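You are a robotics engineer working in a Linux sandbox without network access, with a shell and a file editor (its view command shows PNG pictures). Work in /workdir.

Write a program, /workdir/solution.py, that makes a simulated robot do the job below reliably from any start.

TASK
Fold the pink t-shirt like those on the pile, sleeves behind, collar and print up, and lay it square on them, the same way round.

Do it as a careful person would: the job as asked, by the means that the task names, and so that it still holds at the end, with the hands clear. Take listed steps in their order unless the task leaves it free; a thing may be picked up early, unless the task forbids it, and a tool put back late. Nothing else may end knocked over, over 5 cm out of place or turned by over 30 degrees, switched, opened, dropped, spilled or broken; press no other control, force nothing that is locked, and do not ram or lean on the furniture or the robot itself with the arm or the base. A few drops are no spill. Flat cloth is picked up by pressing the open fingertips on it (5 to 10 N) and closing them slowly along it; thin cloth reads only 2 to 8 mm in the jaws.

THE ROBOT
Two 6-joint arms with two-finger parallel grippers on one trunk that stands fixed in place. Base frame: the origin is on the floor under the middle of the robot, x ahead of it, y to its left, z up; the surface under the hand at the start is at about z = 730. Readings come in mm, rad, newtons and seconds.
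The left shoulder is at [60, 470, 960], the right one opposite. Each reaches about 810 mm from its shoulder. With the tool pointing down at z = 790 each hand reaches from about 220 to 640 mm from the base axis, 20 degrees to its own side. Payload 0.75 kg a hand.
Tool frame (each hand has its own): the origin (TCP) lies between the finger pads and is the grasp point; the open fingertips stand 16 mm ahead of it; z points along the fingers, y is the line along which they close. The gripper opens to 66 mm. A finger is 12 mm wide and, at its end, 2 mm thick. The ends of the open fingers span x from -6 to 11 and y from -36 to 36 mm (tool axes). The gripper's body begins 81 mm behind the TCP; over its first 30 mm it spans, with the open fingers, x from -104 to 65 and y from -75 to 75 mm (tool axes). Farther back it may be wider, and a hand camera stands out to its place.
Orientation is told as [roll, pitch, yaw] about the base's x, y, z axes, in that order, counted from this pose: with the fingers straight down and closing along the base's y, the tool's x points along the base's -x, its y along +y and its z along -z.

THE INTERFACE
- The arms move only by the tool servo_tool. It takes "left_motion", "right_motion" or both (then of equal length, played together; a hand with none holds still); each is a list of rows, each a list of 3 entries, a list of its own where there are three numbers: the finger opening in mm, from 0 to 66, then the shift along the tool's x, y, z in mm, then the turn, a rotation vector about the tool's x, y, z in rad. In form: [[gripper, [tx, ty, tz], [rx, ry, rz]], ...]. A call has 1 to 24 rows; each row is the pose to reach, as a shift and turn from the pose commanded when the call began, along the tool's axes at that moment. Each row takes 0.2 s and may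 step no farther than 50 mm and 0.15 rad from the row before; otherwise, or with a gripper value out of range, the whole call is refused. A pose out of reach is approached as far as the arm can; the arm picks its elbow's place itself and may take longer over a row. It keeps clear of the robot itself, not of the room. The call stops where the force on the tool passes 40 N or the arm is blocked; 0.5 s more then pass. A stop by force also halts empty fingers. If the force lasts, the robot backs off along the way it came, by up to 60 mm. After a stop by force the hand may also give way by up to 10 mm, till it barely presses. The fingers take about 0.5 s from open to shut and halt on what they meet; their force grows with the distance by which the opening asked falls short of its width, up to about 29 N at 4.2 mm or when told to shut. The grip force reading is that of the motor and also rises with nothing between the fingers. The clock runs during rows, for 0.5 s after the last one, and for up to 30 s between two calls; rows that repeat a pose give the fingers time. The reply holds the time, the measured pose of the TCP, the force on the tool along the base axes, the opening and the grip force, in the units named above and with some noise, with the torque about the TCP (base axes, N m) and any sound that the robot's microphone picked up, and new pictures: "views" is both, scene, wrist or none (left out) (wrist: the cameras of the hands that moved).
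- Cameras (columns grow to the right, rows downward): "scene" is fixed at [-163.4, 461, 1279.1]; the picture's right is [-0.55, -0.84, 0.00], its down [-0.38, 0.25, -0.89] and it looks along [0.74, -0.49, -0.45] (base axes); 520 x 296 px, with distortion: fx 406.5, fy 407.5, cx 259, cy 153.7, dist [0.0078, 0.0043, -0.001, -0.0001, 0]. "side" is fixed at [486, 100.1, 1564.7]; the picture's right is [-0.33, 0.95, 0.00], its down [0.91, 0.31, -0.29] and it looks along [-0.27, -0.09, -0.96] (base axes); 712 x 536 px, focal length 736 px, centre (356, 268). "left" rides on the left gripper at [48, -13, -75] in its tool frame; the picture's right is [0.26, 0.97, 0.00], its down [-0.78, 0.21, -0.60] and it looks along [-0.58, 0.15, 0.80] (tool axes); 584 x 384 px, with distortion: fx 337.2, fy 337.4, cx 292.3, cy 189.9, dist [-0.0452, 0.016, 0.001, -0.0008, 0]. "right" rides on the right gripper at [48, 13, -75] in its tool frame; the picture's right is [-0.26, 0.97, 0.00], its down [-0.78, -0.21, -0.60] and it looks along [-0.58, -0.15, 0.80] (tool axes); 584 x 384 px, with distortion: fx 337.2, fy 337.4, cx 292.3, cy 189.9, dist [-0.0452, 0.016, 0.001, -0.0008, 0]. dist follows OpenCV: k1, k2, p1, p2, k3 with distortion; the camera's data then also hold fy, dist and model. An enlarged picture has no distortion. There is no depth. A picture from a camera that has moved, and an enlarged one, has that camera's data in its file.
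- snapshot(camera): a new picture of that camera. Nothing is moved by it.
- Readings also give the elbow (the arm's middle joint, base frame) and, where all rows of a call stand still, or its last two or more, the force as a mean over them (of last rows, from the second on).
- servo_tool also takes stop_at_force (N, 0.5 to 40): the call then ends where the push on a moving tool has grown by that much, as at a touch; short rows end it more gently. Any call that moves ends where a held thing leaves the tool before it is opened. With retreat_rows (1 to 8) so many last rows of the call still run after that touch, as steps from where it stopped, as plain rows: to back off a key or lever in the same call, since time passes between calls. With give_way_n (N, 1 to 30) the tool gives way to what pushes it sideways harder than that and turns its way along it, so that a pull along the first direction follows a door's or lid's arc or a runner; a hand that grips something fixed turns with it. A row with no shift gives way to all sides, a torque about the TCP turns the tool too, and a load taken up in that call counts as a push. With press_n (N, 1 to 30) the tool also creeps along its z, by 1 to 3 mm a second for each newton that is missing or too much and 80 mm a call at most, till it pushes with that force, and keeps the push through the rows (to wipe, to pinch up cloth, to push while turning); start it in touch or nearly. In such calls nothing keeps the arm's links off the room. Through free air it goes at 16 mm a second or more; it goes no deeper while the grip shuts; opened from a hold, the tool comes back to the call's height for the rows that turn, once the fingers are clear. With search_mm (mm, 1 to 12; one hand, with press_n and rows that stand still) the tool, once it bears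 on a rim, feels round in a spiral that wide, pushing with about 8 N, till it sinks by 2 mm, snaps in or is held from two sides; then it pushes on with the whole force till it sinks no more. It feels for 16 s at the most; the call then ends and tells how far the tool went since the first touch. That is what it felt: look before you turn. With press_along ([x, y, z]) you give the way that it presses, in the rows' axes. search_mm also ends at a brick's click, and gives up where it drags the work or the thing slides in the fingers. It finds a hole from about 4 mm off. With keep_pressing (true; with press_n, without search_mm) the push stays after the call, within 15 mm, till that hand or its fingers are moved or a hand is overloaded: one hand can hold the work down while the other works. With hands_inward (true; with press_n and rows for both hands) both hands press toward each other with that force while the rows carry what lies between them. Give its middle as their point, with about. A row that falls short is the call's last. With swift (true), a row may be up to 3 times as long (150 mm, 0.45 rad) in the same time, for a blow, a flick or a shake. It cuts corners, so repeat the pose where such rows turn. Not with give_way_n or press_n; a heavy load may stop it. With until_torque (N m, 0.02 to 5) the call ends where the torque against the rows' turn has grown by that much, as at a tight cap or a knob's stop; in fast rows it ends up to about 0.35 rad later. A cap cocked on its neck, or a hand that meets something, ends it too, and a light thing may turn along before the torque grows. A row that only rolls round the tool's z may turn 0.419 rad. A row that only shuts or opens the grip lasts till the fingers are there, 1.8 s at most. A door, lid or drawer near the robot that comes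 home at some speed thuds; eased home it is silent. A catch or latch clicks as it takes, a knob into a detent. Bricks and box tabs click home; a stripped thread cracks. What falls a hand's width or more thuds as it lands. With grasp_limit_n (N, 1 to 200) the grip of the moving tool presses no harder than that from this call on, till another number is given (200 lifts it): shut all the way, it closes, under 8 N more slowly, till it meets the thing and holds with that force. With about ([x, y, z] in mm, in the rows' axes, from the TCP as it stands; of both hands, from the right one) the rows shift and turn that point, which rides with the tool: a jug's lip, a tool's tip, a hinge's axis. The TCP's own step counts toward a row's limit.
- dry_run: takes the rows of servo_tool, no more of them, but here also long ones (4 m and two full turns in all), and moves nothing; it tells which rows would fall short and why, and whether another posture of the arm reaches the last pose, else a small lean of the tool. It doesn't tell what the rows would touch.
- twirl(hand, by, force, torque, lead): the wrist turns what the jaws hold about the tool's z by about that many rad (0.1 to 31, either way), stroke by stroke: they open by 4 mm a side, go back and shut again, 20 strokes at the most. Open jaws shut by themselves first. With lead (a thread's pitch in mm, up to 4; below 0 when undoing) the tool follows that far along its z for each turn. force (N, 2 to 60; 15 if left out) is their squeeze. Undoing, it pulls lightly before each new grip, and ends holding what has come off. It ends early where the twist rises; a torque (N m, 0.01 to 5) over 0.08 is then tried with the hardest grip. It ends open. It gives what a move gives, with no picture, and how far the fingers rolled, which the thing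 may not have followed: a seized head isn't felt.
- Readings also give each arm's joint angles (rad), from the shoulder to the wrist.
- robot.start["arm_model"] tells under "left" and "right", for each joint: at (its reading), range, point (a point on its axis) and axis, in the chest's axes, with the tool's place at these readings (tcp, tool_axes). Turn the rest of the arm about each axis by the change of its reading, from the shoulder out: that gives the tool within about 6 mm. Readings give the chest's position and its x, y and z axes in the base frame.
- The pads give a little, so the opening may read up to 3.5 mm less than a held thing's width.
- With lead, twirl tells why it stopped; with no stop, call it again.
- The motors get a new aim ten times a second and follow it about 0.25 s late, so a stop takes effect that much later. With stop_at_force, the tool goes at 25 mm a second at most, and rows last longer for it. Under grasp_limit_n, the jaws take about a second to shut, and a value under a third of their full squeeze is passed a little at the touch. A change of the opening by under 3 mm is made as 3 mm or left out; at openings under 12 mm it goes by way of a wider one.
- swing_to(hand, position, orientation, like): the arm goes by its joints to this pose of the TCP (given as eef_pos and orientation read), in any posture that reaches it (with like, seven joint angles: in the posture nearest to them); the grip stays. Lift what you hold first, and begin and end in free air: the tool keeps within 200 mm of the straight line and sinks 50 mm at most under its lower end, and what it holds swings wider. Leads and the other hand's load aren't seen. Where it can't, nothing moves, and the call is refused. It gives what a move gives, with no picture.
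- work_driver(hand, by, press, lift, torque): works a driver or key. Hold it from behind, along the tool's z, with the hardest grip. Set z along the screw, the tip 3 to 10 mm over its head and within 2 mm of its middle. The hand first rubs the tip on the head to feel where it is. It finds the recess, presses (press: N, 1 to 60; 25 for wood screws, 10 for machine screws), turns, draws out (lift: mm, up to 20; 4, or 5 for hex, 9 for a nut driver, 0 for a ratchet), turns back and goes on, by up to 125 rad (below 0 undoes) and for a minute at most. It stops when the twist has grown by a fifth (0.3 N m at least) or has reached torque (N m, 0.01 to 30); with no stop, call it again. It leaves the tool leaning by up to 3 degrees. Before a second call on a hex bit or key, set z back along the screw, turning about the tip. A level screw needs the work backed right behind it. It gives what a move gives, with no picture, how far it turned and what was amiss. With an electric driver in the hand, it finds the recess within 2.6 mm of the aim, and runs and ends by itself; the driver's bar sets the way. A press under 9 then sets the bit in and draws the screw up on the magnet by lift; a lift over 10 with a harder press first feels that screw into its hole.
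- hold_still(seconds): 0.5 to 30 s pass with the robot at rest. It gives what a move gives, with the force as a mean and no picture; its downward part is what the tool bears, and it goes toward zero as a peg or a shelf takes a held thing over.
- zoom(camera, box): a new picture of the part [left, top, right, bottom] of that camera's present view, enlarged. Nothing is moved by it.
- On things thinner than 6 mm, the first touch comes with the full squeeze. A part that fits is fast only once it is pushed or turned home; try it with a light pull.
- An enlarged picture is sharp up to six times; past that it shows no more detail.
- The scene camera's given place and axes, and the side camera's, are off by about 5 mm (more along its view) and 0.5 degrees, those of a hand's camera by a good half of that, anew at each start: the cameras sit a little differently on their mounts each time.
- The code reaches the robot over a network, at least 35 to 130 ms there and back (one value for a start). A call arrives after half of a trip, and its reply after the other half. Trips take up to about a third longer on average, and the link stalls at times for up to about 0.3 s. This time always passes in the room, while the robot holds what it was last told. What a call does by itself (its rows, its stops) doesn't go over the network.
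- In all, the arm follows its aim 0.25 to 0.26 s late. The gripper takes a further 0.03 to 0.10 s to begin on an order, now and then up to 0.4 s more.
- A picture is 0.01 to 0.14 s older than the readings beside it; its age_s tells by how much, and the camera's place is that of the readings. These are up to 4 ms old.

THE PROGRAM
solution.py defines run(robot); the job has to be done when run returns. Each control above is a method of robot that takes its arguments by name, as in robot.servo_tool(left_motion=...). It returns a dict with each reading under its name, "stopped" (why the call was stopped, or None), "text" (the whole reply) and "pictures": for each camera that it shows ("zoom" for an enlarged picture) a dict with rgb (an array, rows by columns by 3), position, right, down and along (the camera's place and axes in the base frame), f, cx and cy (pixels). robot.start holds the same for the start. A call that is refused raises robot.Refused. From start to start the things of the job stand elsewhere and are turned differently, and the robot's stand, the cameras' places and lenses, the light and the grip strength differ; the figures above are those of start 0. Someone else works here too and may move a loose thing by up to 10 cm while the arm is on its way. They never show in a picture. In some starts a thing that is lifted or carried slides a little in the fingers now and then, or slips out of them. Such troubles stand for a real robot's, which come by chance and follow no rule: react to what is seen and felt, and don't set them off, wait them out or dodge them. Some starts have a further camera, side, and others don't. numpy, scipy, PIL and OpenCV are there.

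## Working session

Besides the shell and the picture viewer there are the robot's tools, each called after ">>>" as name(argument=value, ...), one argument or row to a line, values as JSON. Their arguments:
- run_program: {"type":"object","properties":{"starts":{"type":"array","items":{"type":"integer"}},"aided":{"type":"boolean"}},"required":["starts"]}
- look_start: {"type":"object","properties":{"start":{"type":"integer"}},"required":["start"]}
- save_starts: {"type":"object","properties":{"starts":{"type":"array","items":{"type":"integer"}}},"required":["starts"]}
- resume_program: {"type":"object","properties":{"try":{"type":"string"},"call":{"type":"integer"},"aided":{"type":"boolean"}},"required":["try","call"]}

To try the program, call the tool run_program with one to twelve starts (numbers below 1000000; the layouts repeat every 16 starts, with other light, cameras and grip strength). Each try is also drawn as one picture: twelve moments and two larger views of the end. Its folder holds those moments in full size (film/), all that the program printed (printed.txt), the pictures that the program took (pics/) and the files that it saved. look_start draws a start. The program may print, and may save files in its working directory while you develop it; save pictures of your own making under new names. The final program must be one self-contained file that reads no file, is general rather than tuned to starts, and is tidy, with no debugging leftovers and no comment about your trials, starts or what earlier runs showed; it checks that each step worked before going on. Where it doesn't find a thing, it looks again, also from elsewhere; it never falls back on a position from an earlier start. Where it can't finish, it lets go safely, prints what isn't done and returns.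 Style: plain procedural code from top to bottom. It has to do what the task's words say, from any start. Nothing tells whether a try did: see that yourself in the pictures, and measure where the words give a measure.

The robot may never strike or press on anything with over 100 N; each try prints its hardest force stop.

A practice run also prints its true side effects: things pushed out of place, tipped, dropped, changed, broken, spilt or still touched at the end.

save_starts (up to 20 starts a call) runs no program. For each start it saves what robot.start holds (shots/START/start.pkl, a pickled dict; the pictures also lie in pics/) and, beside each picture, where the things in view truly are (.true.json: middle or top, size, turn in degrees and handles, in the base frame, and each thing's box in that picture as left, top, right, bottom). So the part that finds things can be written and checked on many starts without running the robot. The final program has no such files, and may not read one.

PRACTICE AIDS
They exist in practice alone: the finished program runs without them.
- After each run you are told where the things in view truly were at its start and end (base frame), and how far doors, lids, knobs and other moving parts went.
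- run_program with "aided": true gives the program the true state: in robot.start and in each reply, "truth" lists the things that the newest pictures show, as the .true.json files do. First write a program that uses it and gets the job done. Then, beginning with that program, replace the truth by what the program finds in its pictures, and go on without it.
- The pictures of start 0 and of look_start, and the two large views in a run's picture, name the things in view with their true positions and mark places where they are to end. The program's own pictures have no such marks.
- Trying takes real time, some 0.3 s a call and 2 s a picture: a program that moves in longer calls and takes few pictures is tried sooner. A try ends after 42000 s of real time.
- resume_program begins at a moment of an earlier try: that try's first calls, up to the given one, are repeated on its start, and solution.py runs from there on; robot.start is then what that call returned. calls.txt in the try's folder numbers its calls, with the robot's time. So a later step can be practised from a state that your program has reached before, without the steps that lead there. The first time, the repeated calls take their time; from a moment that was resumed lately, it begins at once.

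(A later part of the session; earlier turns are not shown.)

View /workdir/dev/a.png

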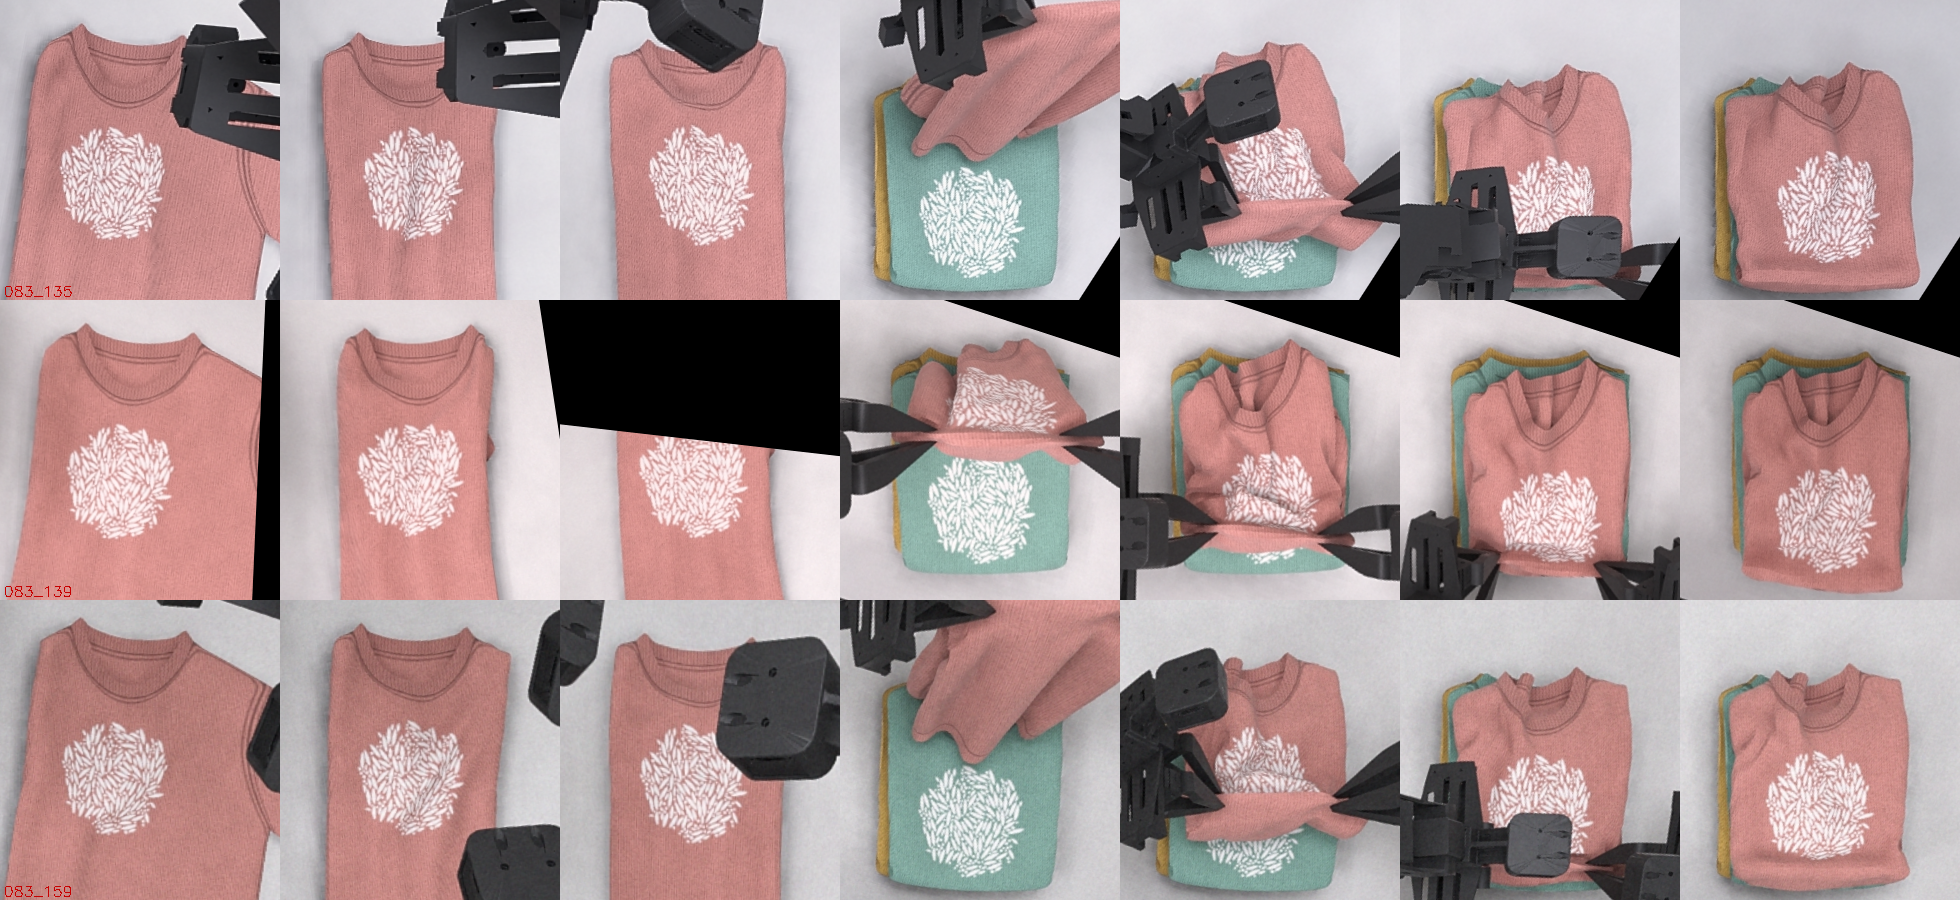

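```bash
cd /workdir; ls dev | head -100; wc -l solution.py dev/core.py; diff dev/core_075.py dev/core_083.py
```

```text
a.png
b.png
cal.py
cl.py
cloth.py
cm.py
cmp.py
cn.py
col.py
core.py
core_013.py
core_014.py
core_024.py
core_028.py
core_029.py
core_042.py
core_043.py
core_048.py
core_049.py
core_050.py
core_052.py
core_055.py
core_059.py
core_064.py
core_068.py
core_075.py
core_083.py
d.png
dv.py
e1.py
e2.py
e3.py
e4.py
e5.py
e6.py
e7.py
e8.py
ep.py
fake.py
fk.py
fl.pkl
fl.py
fp.py
fr15.pkl
fr19.pkl
ft.py
geo.py
gr.py
h1.py
held15.pkl
held18.pkl
hg.py
hp.py
hq.py
hs.npz
hs.py
jit.py
kin.py
lib0.py
lib1.py
lo.pkl
lo.py
lo2.py
log.txt
me.py
mk.sh
mont.py
nu.py
o15.txt
o19.txt
of.py
off.py
ov.py
ov_scene.png
ov_side.png
overview.py
own.py
packet0.pkl
packet1.pkl
packet2.pkl
pd.pkl
pd.py
pd2.pkl
pd2.py
pd3.py
pk.py
pl.py
pnp.json
pnp.py
pr.py
ps.py
pw.py
rc.py
rs.py
s1.py
s10.py
s11.py
s2.py
s3.py
s4.py
  928 solution.py
  928 dev/core.py
 1856 total
56c56
< # Tilting the hands after the pinch keeps its hanging sides folded; drawing each outward keeps it smooth.
---
> # Tilting the hands before the sleeves hang free keeps the sides folded; drawing each outward keeps it smooth.
58c58
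< PINCH_TILT, HANG_TILT, STRETCH = 36, 49, 2
---
> PINCH_TILT, HANG_TILT, STRETCH = 36, 60, 3
764c764
<             carry_strip([low, high], apart, 30, PINCH_TILT + 4, 4)
---
>             carry_strip([low, high], apart, 24, HANG_TILT, 4)
779c779
<     carry_strip([*rise, top], apart, 30, HANG_TILT, 12)
---
>     carry_strip([*rise, top], apart, 30, HANG_TILT, 4)
782,783c782,783
<     carry_strip([top, landed], apart, 15, HANG_TILT, 12, per_call=2)
<     carry_strip([landed, low], apart, 24, HANG_TILT, 12, per_call=4)
---
>     carry_strip([top, landed], apart, 15, HANG_TILT, -6, per_call=2)
>     carry_strip([landed, low], apart, 24, HANG_TILT - 4, -20, per_call=4)
913c913
<     move({hand: (np.array([330, 380 * side, 1020.0]), tool_axes(-side * 60)) for hand, side in HANDS.items()})
---
>     move({hand: (np.array([400, 380 * side, 1020.0]), tool_axes(-side * 60)) for hand, side in HANDS.items()})
```

```bash
cd /workdir; sed -n 1,420p dev/core_075.py
```

```text
"""Fold the pink t-shirt like those on the pile and lay it square on them.

The shirt is turned across the table, both sides are folded under, and the
strip is lifted by its middle and laid on the pile, the hem half underneath.
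That takes both hands, so the pile is drawn within their reach and then put back.

Lengths are in mm and headings in degrees. A place on a shirt is (u, v): u runs
from the hem to the collar and v to the left of the middle line.
"""
from collections import namedtuple
from types import SimpleNamespace

import cv2
import numpy as np
from scipy import ndimage, optimize
from scipy.spatial.transform import Rotation

HANDS = {"left": 1, "right": -1}
UP = np.array([0.0, 0.0, 1.0])
DOWNWARD = np.diag([-1.0, 1.0, -1.0])
TABLE = 730.0
PILE_HEIGHT = 42.0
OPEN = 66.0

# Corners of the gripper, from the fingertips in tool axes.
GRIPPER = np.array([(x, y, z) for x in (-28, 28) for y in (-75, 75) for z in (-97, -130)]
                   + [(x, y, z) for x, z in ((66, -92), (-104, -97), (-104, -135)) for y in (-22, 22)]
                   + [(x, y, -55) for x in (-18, 22) for y in (-35, 35)], float)
LEANS = np.radians([(x, y, 0) for x in range(-70, 71, 5) for y in range(-70, 71, 5)])

# Likely errors of a camera (place, turn) and of its arm (place, joint angles).
CAMERA_ERRORS = np.r_[[3.0] * 3, [0.006] * 3]
ARM_ERRORS = np.r_[[5.0] * 3, np.radians([1, 1, 1, 3, 2.5, 3])]

# The shirt's outline, running on past the hem, and the middle and radius of its print.
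LEFT_HALF = np.array([(-50, 166.5), (262, 167), (249, 204), (340, 258), (347, 252), (380, 200),
                      (409, 141), (438, 68), (449, 55), (437, 28), (434, 1)])
OUTLINE = np.vstack([LEFT_HALF, LEFT_HALF[::-1] * [1, -1]]).astype(np.float32)
OUTLINE_DISTANCE = np.array([[-cv2.pointPolygonTest(OUTLINE, (u, v), True) for v in range(0, 400, 2)] for u in range(-150, 600, 2)])
PRINT_U, PRINT_RADIUS = 290, 54
MIDDLE = 225
PACKET_MIDDLE = 337

CELL = 5
GRID = np.stack(np.meshgrid(np.arange(0, 850, CELL), np.arange(-850, 650, CELL), indexing="ij"), -1)

# For each side fold: the line's v at the hem and at the shoulder, and the hands' way from
# their highest point back to it, as (inward, upward). The second stays tauter, to spare the first.
SIDE_FOLDS = ((70, 70, [(148, 163), (126, 121), (62, 46), (12, 17), (-16, 12)]),
              (75, 76, [(145, 158), (123, 116), (42, 54), (4, 24), (-8, 12)]))

# The fingers lean inward on the way up and down, which keeps the hanging flap from curling.
RISE_LEAN, FALL_LEAN = 35, 28

# The strip folds in half at this u, with the grip turned a little so that the halves hang in line.
# Tilting the hands after the pinch keeps its hanging sides folded; drawing each outward keeps it smooth.
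HALF_FOLD, GRIP_TURN = 216, -4
PINCH_TILT, HANG_TILT, STRETCH = 36, 49, 2

# That fold's way down onto the pile, from the middle of its top, as (toward the collar, upward).
LANDING = ((147, 280), (77, 200), (-43, 70), (-91, 18))

# Where the strip and the pile lie for that step.
STRIP_PLACE, STRIP_HEADING = np.array([420.0, 118.0]), 5
PILE_PLACE, PILE_HEADING = np.array([390.0, -145.0]), 19

# A shirt lies with (MIDDLE, 0) at (x, y) and shows from u = start on. Of its sides, none, the left
# or both are folded, at v = width there and at v = width + taper at the collar.
Shirt = namedtuple("Shirt", "x y heading folds width taper start height")
FLAT = Shirt(450, 0, 0, 0, 89, 0, 0, 2)
FOLDED = Shirt(330, -400, 0, 2, 89, 0, MIDDLE, PILE_HEIGHT - 8)

state = SimpleNamespace()


class Trouble(Exception):
    """A step didn't work."""


# ---------------------------------------------------------------- geometry

def direction(heading):
    angle = np.radians(heading)
    return np.stack([np.cos(angle), np.sin(angle)], -1)


def heading_of(vector):
    return np.degrees(np.arctan2(vector[1], vector[0]))


def wrapped(degrees):
    return (degrees + 180) % 360 - 180


def above(xy, height):
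    xy = np.asarray(xy, float)
    return np.concatenate([xy, np.full(xy.shape[:-1] + (1,), TABLE + height)], -1)


def turned(vector):
    return Rotation.from_rotvec(vector).as_matrix()


def turn_between(a, b):
    return Rotation.from_matrix(a.T @ b).as_rotvec()


def tool_axes(yaw, tilt=0):
    """Fingers closing across yaw, their tips level and tilted toward it."""
    angles = np.stack(np.broadcast_arrays(yaw, -np.asarray(tilt)), -1)
    return Rotation.from_euler("ZY", angles, degrees=True).as_matrix() @ DOWNWARD


def lean_and_yaw(hand, tool):
    """A tool's lean from upright, and its yaw counted from the middle of the wrist's range."""
    axis = np.cross(-UP, tool[:, 2])
    lean = axis * np.arccos(np.clip(-tool[2, 2], -1, 1)) / (np.linalg.norm(axis) + 1e-9)
    middle = -30 * HANDS[hand]
    return np.r_[lean, np.radians(middle + wrapped(heading_of(-turned(-lean) @ tool[:, 0]) - middle))]


def leaned(tool, heading, degrees):
    return turned(np.r_[direction(heading - 90), 0] * np.radians(degrees)) @ tool


def spot(shirt, u, v=0):
    u, v = np.asarray(u, float)[..., None], np.asarray(v, float)[..., None]
    return (shirt.x, shirt.y) + (u - MIDDLE) * direction(shirt.heading) + v * direction(shirt.heading + 90)


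def on_shirt(shirt, points):
    offset = points - np.array([shirt.x, shirt.y])
    return offset @ direction(shirt.heading) + MIDDLE, offset @ direction(shirt.heading + 90)


def is_packet(shirt):
    return shirt.start > MIDDLE / 2


def middle_of(shirt):
    return spot(shirt, PACKET_MIDDLE if is_packet(shirt) else MIDDLE)


def placed(shirt, place, heading):
    """The same shirt with its middle at this place."""
    x, y = place - middle_of(shirt._replace(x=0, y=0, heading=heading))
    return shirt._replace(x=x, y=y, heading=heading)


def lies_at(shirt, place, heading, distance, turn):
    return np.linalg.norm(place - middle_of(shirt)) < distance and abs(wrapped(heading - shirt.heading)) < turn


def half_width(shirt, u):
    return shirt.width + shirt.taper * (u / MIDDLE - 1)


def outside(shirt, points):
    """How far the points lie outside the shirt's outline; negative within it."""
    u, v = on_shirt(shirt, points)
    whole = ndimage.map_coordinates(OUTLINE_DISTANCE, [(u + 150) / 2, abs(v) / 2], order=1, mode="nearest")
    edge = half_width(shirt, u)
    return np.max([whole, shirt.start - u, v - edge, -v - edge][:2 + shirt.folds], 0)


def curve(corners, step):
    """Evenly spaced points along a line with rounded corners, eased at its ends."""
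    points = np.array(corners, float)
    for _ in range(2):
        cuts = np.stack([0.75 * points[:-1] + 0.25 * points[1:], 0.25 * points[:-1] + 0.75 * points[1:]], 1)
        points = np.vstack([points[0], *cuts, points[-1]])
    length = np.r_[0, np.cumsum(np.linalg.norm(np.diff(points, axis=0), axis=1))]
    stops = eased(length[-1] / step) * length[-1]
    return np.stack([np.interp(stops, length, column) for column in points.T], 1)


def eased(steps):
    sizes = np.r_[0.5, np.ones(max(int(np.ceil(steps)) - 1, 0)), 0.5]
    return np.cumsum(sizes) / sizes.sum()


# ---------------------------------------------------------------- the arms

def arm(hand, tip, tool):
    """Joint axes, points on them and joint angles for fingertip poses."""
    shoulder = np.array([60, 470 * HANDS[hand], 960.0])
    wrist = tip - 216 * tool[..., 2] - shoulder
    radius, span = np.hypot(wrist[..., 0], wrist[..., 1]), np.linalg.norm(wrist, axis=-1)
    bent = np.minimum(span, 604)
    slope = np.arctan2(radius, wrist[..., 2])
    upper = slope - np.arccos(np.clip((306 ** 2 + bent ** 2 - 300 ** 2) / (612 * bent), -1, 1))
    lower = slope + np.arccos(np.clip((300 ** 2 + bent ** 2 - 306 ** 2) / (600 * bent), -1, 1))
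    outward = wrist * [1, 1, 0] / radius[..., None]
    elbow = 306 * (outward * np.sin(upper)[..., None] + UP * np.cos(upper)[..., None])
    forearm = outward * np.sin(lower)[..., None] + UP * np.cos(lower)[..., None]
    across = np.cross(UP, outward)
    hinge = np.cross(forearm, tool[..., 2])
    sine = np.linalg.norm(hinge, axis=-1)
    axes = (UP, across, across, forearm, hinge / (sine[..., None] + 1e-9), tool[..., 2])
    points = (0 * wrist, 0 * wrist, elbow, wrist, wrist, wrist)
    return SimpleNamespace(
        axes=np.stack(np.broadcast_arrays(*axes), -2), points=np.stack(points, -2) + shoulder, span=span, upper=upper,
        twist=np.arctan2((np.cross(across, hinge) * forearm).sum(-1), (across * hinge).sum(-1)),
        bend=np.arctan2(sine, (forearm * tool[..., 2]).sum(-1)),
        roll=np.arctan2((hinge * tool[..., 0]).sum(-1), (hinge * tool[..., 1]).sum(-1)))


def strain(hand, tip, tool):
    """By about how many mm poses pass the arm's limits or near the trunk, wall or table."""
    joints = arm(hand, tip, tool)
    body = np.asarray(tip)[..., None, :] + np.einsum("...ij,kj->...ki", tool, GRIPPER)
    excess = np.broadcast_arrays(
        joints.span - 585, (joints.upper - 1.38) * 400, (0.3 - joints.bend) * 200, (joints.bend - 2.05) * 200,
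        (abs(joints.twist) - 1.9) * 100, (abs(joints.roll) - 2.85) * 200,
        np.minimum(195 - body[..., 0], 850 - body[..., 2]).max(-1),
        body[..., 0].max(-1) - state.wall, TABLE + 15 - body[..., 2].min(-1), 0)
    return np.max(excess, 0)


def reading(hand):
    """The fingertips' place and the tool's axes as the motors tell them."""
    tool = Rotation.from_euler("xyz", state.reply[hand + "_orientation"]).as_matrix() @ DOWNWARD
    return np.array(state.reply[hand + "_eef_pos"]) + 16 * tool[:, 2], tool


def misreading(joints, tip, errors):
    """The shift and turn from a pose as read to the true one."""
    shift = errors[6:9] + errors[9:] @ np.cross(joints.axes, tip - joints.points)
    return shift, turned(errors[9:] @ joints.axes)


def pose(hand):
    tip, tool = reading(hand)
    shift, turn = misreading(arm(hand, tip, tool), tip, state.errors[hand])
    return tip + shift, turn @ tool


def as_read(hand, tip, tool):
    read_tip, read_tool = tip, tool
    for _ in range(2):
        shift, turn = misreading(arm(hand, read_tip, read_tool), read_tip, state.errors[hand])
        read_tip, read_tool = tip - shift, turn.T @ tool
    return read_tip, read_tool


def play(paths, per_call=24, **options):
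    """Take the hands along their lists of (fingertip place, tool axes, opening).

    Each call starts from the readings, so short calls keep closer to the path. A pose out of
    reach, cloth that slips or a hard touch while pressing may interrupt it a few times.
    """
    ahead = [{hand: (*as_read(hand, tip, tool), gap) for hand, (tip, tool, gap) in zip(paths, stop)}
             for stop in zip(*paths.values())]
    hitches = 0
    while ahead:
        begin = last = {hand: reading(hand) for hand in paths}
        rows, passed = [], []
        for index, stop in enumerate(ahead):
            moves = {hand: (stop[hand][0] - last[hand][0], turn_between(last[hand][1], stop[hand][1])) for hand in paths}
            parts = 1 + int(max(max(np.linalg.norm(shift) / 47, np.linalg.norm(turn) / 0.148) for shift, turn in moves.values()))
            for share in np.arange(1, parts + 1) / parts:
                rows.append({hand: (last[hand][0] + shift * share, last[hand][1] @ turned(turn * share), stop[hand][2])
                             for hand, (shift, turn) in moves.items()})
                passed.append(index + (share == 1))
            last = stop
        rows = rows[:int(np.ceil(len(rows) / np.ceil(len(rows) / per_call)))]
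        motions = {}
        for hand, (tip0, tool0) in begin.items():
            motions[hand + "_motion"] = [
                [float(gap), (tool0.T @ (tip - tip0 - 16 * (tool - tool0)[:, 2])).tolist(), turn_between(tool0, tool).tolist()]
                for tip, tool, gap in (row[hand] for row in rows)]
            state.gap[hand] = rows[-1][hand][2]
        state.reply = state.robot.servo_tool(views="none", **motions, **options)
        reached = passed[len(rows) - 1]
        if state.reply["stopped"] or "out of reach" in state.reply["text"]:
            struck = state.reply["stopped"] and "left the tool" not in state.reply["text"]
            hitches += 2 if struck else 1
            if hitches > 4 or (struck and "press_n" not in options):
                raise Trouble("an arm was stopped on its way")
            misses = [sum(np.linalg.norm(row[hand][0] - reading(hand)[0]) + abs(row[hand][2] - state.reply[hand + "_grip_width"])
                          + 100 * np.linalg.norm(turn_between(row[hand][1], reading(hand)[1])) for hand in paths) for row in rows]
            reached = max(passed[int(np.argmin(misses))], 1)
        ahead = ahead[reached:]


def within_reach(hand, tips, tools):
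    """The tools along a path, leaned smoothly and no more than reach and room demand."""
    size = (LEANS ** 2).sum(1)
    change = 12 * ((LEANS[:, None] - LEANS) ** 2).sum(-1)
    cost, came_from, leans = np.where(size == 0, 0, 1e9), [], turned(LEANS)
    for tip, tool in zip(tips, tools):
        total = cost + change
        came_from.append(total.argmin(1))
        cost = total.min(1) + size + strain(hand, tip, leans @ tool) ** 2 / 4
    chosen = [cost.argmin()]
    for earlier in came_from[:0:-1]:
        chosen.append(earlier[chosen[-1]])
    lean = LEANS[chosen[::-1]]
    lean[1:-1] = (lean[:-2] + 2 * lean[1:-1] + lean[2:]) / 4
    return turned(lean) @ np.array(tools)


def follow(tips, tools=None, gap=None, per_call=24):
    """Take the fingertips along these points while the tools turn to the given axes."""
    paths = {}
    for hand, points in tips.items():
        now = pose(hand)[1]
        turns = np.linspace(lean_and_yaw(hand, now), lean_and_yaw(hand, tools[hand] if tools else now), len(points) + 1)[1:]
        wanted = turned(turns[:, :3]) @ tool_axes(np.degrees(turns[:, 3]))
        paths[hand] = [(tip, tool, state.gap[hand] if gap is None else gap)
                       for tip, tool in zip(points, within_reach(hand, points, wanted))]
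    play(paths, per_call)


def move(goals, gap=None, step=42):
    """Take each hand straight to its (fingertip place, tool axes)."""
    now = {hand: pose(hand) for hand in goals}
    shares = eased(max(max(np.linalg.norm(tip - now[hand][0]) / step,
                           np.linalg.norm(lean_and_yaw(hand, tool) - lean_and_yaw(hand, now[hand][1])) / 0.135)
                       for hand, (tip, tool) in goals.items()))
    follow({hand: now[hand][0] + np.outer(shares, tip - now[hand][0]) for hand, (tip, _) in goals.items()},
           {hand: tool for hand, (_, tool) in goals.items()}, gap)


def shift_by(shifts, gap=None, step=25):
    move({hand: (pose(hand)[0] + shift, pose(hand)[1]) for hand, shift in shifts.items()}, gap, step)


def set_fingers(hands, gaps, **options):
    play({hand: [(*pose(hand), gap) for gap in gaps] for hand in hands}, **options)


def level_tool(hand, xy, yaw, tilt=0):
    """Axes near these with which both fingertips can press on the table at xy."""
    turns, tilts = (grid.ravel() for grid in np.meshgrid(np.arange(-30, 31, 3), np.arange(-45, 46, 3)))
    tools = tool_axes(yaw + turns, tilts)
    return tools[np.argmin(strain(hand, above(xy, -15), tools) ** 2 + (turns / 15) ** 2 + ((tilts - tilt) / 30) ** 2)]


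def hover(grips, gap, height=0):
    move({hand: (above(xy, height + 70), tool) for hand, (xy, tool) in grips.items()}, gap)


def descend(grips, gap, height):
    for clearance in (16, 0):
        play({hand: [(above(xy, height + clearance), tool, gap)] * 2 for hand, (xy, tool) in grips.items()})


def let_go(hands, gap=24):
    set_fingers(hands, [gap] * 2)
    shift_by({hand: 30 * UP - 40 * pose(hand)[1][:, 2] for hand in hands})


# ---------------------------------------------------------------- seeing

def describe(camera, picture):
    """Sort a picture's pixels into pink, green and those that the robot hides."""
    lens = np.array([[picture["f"], 0, picture["cx"]], [0, picture.get("fy", picture["f"]), picture["cy"]], [0, 0, 1]])
    rgb = cv2.undistort(np.array(picture["rgb"], np.uint8), lens, np.array(picture.get("dist", [0] * 5), float))
    rgb = cv2.GaussianBlur(rgb.astype(np.float32), (0, 0), 0.8) + 4
    red, yellow, light = np.log(rgb[..., 0] / rgb[..., 1]), np.log(rgb[..., 1] / rgb[..., 2]), rgb.max(2)
    white = np.percentile(light, 90)
    grey = (np.hypot(red, yellow) < 0.16) & (light > 0.7 * white)
    if grey.mean() > 0.02:
        red, yellow = red - np.median(red[grey]), yellow - np.median(yellow[grey])
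    hidden = light < 0.42 * white
    colours = {"pink": (red - 1.3 * np.maximum(yellow - 0.04, 0) > 0.13) & (yellow > -0.1) & ~hidden,
               "green": (red < -0.1) & (abs(yellow - 0.04) < 0.12) & ~hidden}
    view = SimpleNamespace(camera=camera, lens=lens, colours=colours, hidden=hidden, light=light,
                           position=np.array(picture["position"], float),
                           axes=np.array([picture["right"], picture["down"], picture["along"]], float).T)
    if camera in HANDS:
        view.tip, view.tool = reading(camera)
        view.joints = arm(camera, view.tip, view.tool)
    return view


def take_views(cameras):
    views = []
    for camera in cameras:
        state.reply = {**state.reply, **state.robot.snapshot(camera=camera)}
        views.append(describe(camera, state.reply["pictures"][camera]))
    return views


def camera_place(view, errors):
    errors = errors[view.camera]
    axes = view.axes @ turned(errors[3:6])
    if view.camera not in HANDS:
        return view.position + errors[:3], axes
    shift, turn = misreading(view.joints, view.tip, errors)
    return view.tip + shift + turn @ (view.position + view.tool @ errors[:3] - view.tip), turn @ axes


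def edge_rays(view, colour):
    """Rays, in the camera's axes, through the free edges of the large patches of a colour."""
    mask = cv2.morphologyEx(view.colours[colour].astype(np.uint8), cv2.MORPH_CLOSE, np.ones((3, 3), np.uint8))
    contours = [c[:, 0] for c in cv2.findContours(mask, cv2.RETR_EXTERNAL, cv2.CHAIN_APPROX_NONE)[0] if cv2.contourArea(c) > 300]
    pixels = np.vstack(contours + [np.zeros((0, 2), int)])
    solid = ndimage.binary_opening(view.hidden, np.ones((7, 7)))
    unsure = ndimage.binary_dilation(solid, np.ones((9, 9)), border_value=1)
    pixels = pixels[~unsure[pixels[:, 1], pixels[:, 0]]][::5]
    return np.c_[pixels, np.ones(len(pixels))] @ np.linalg.inv(view.lens).T


def landing(view, rays, height, errors):
    """Where rays meet the level of the cloth, and how uncertain that is."""
    position, axes = camera_place(view, errors)
    rays = rays @ axes.T
    drop = np.maximum(-rays[:, 2], 0.05)
    depth = (position[2] - TABLE - height) / drop
    slant = np.hypot(rays[:, 0], rays[:, 1]) / drop
    return position[:2] + rays[:, :2] * depth[:, None], 1 + depth / view.lens[0, 0] * (1 + slant) / 2 + min(height, 6) * slant / 2


def read_off(view, image, points):
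    """An image's values where the points appear in the view; 0 where they lie outside it."""
    position, axes = camera_place(view, state.errors)
    pixel = (points - position) @ axes @ view.lens.T
    pixel = np.where(pixel[..., 2:] > 1, pixel[..., :2] / np.maximum(pixel[..., 2:], 1), -9)
```

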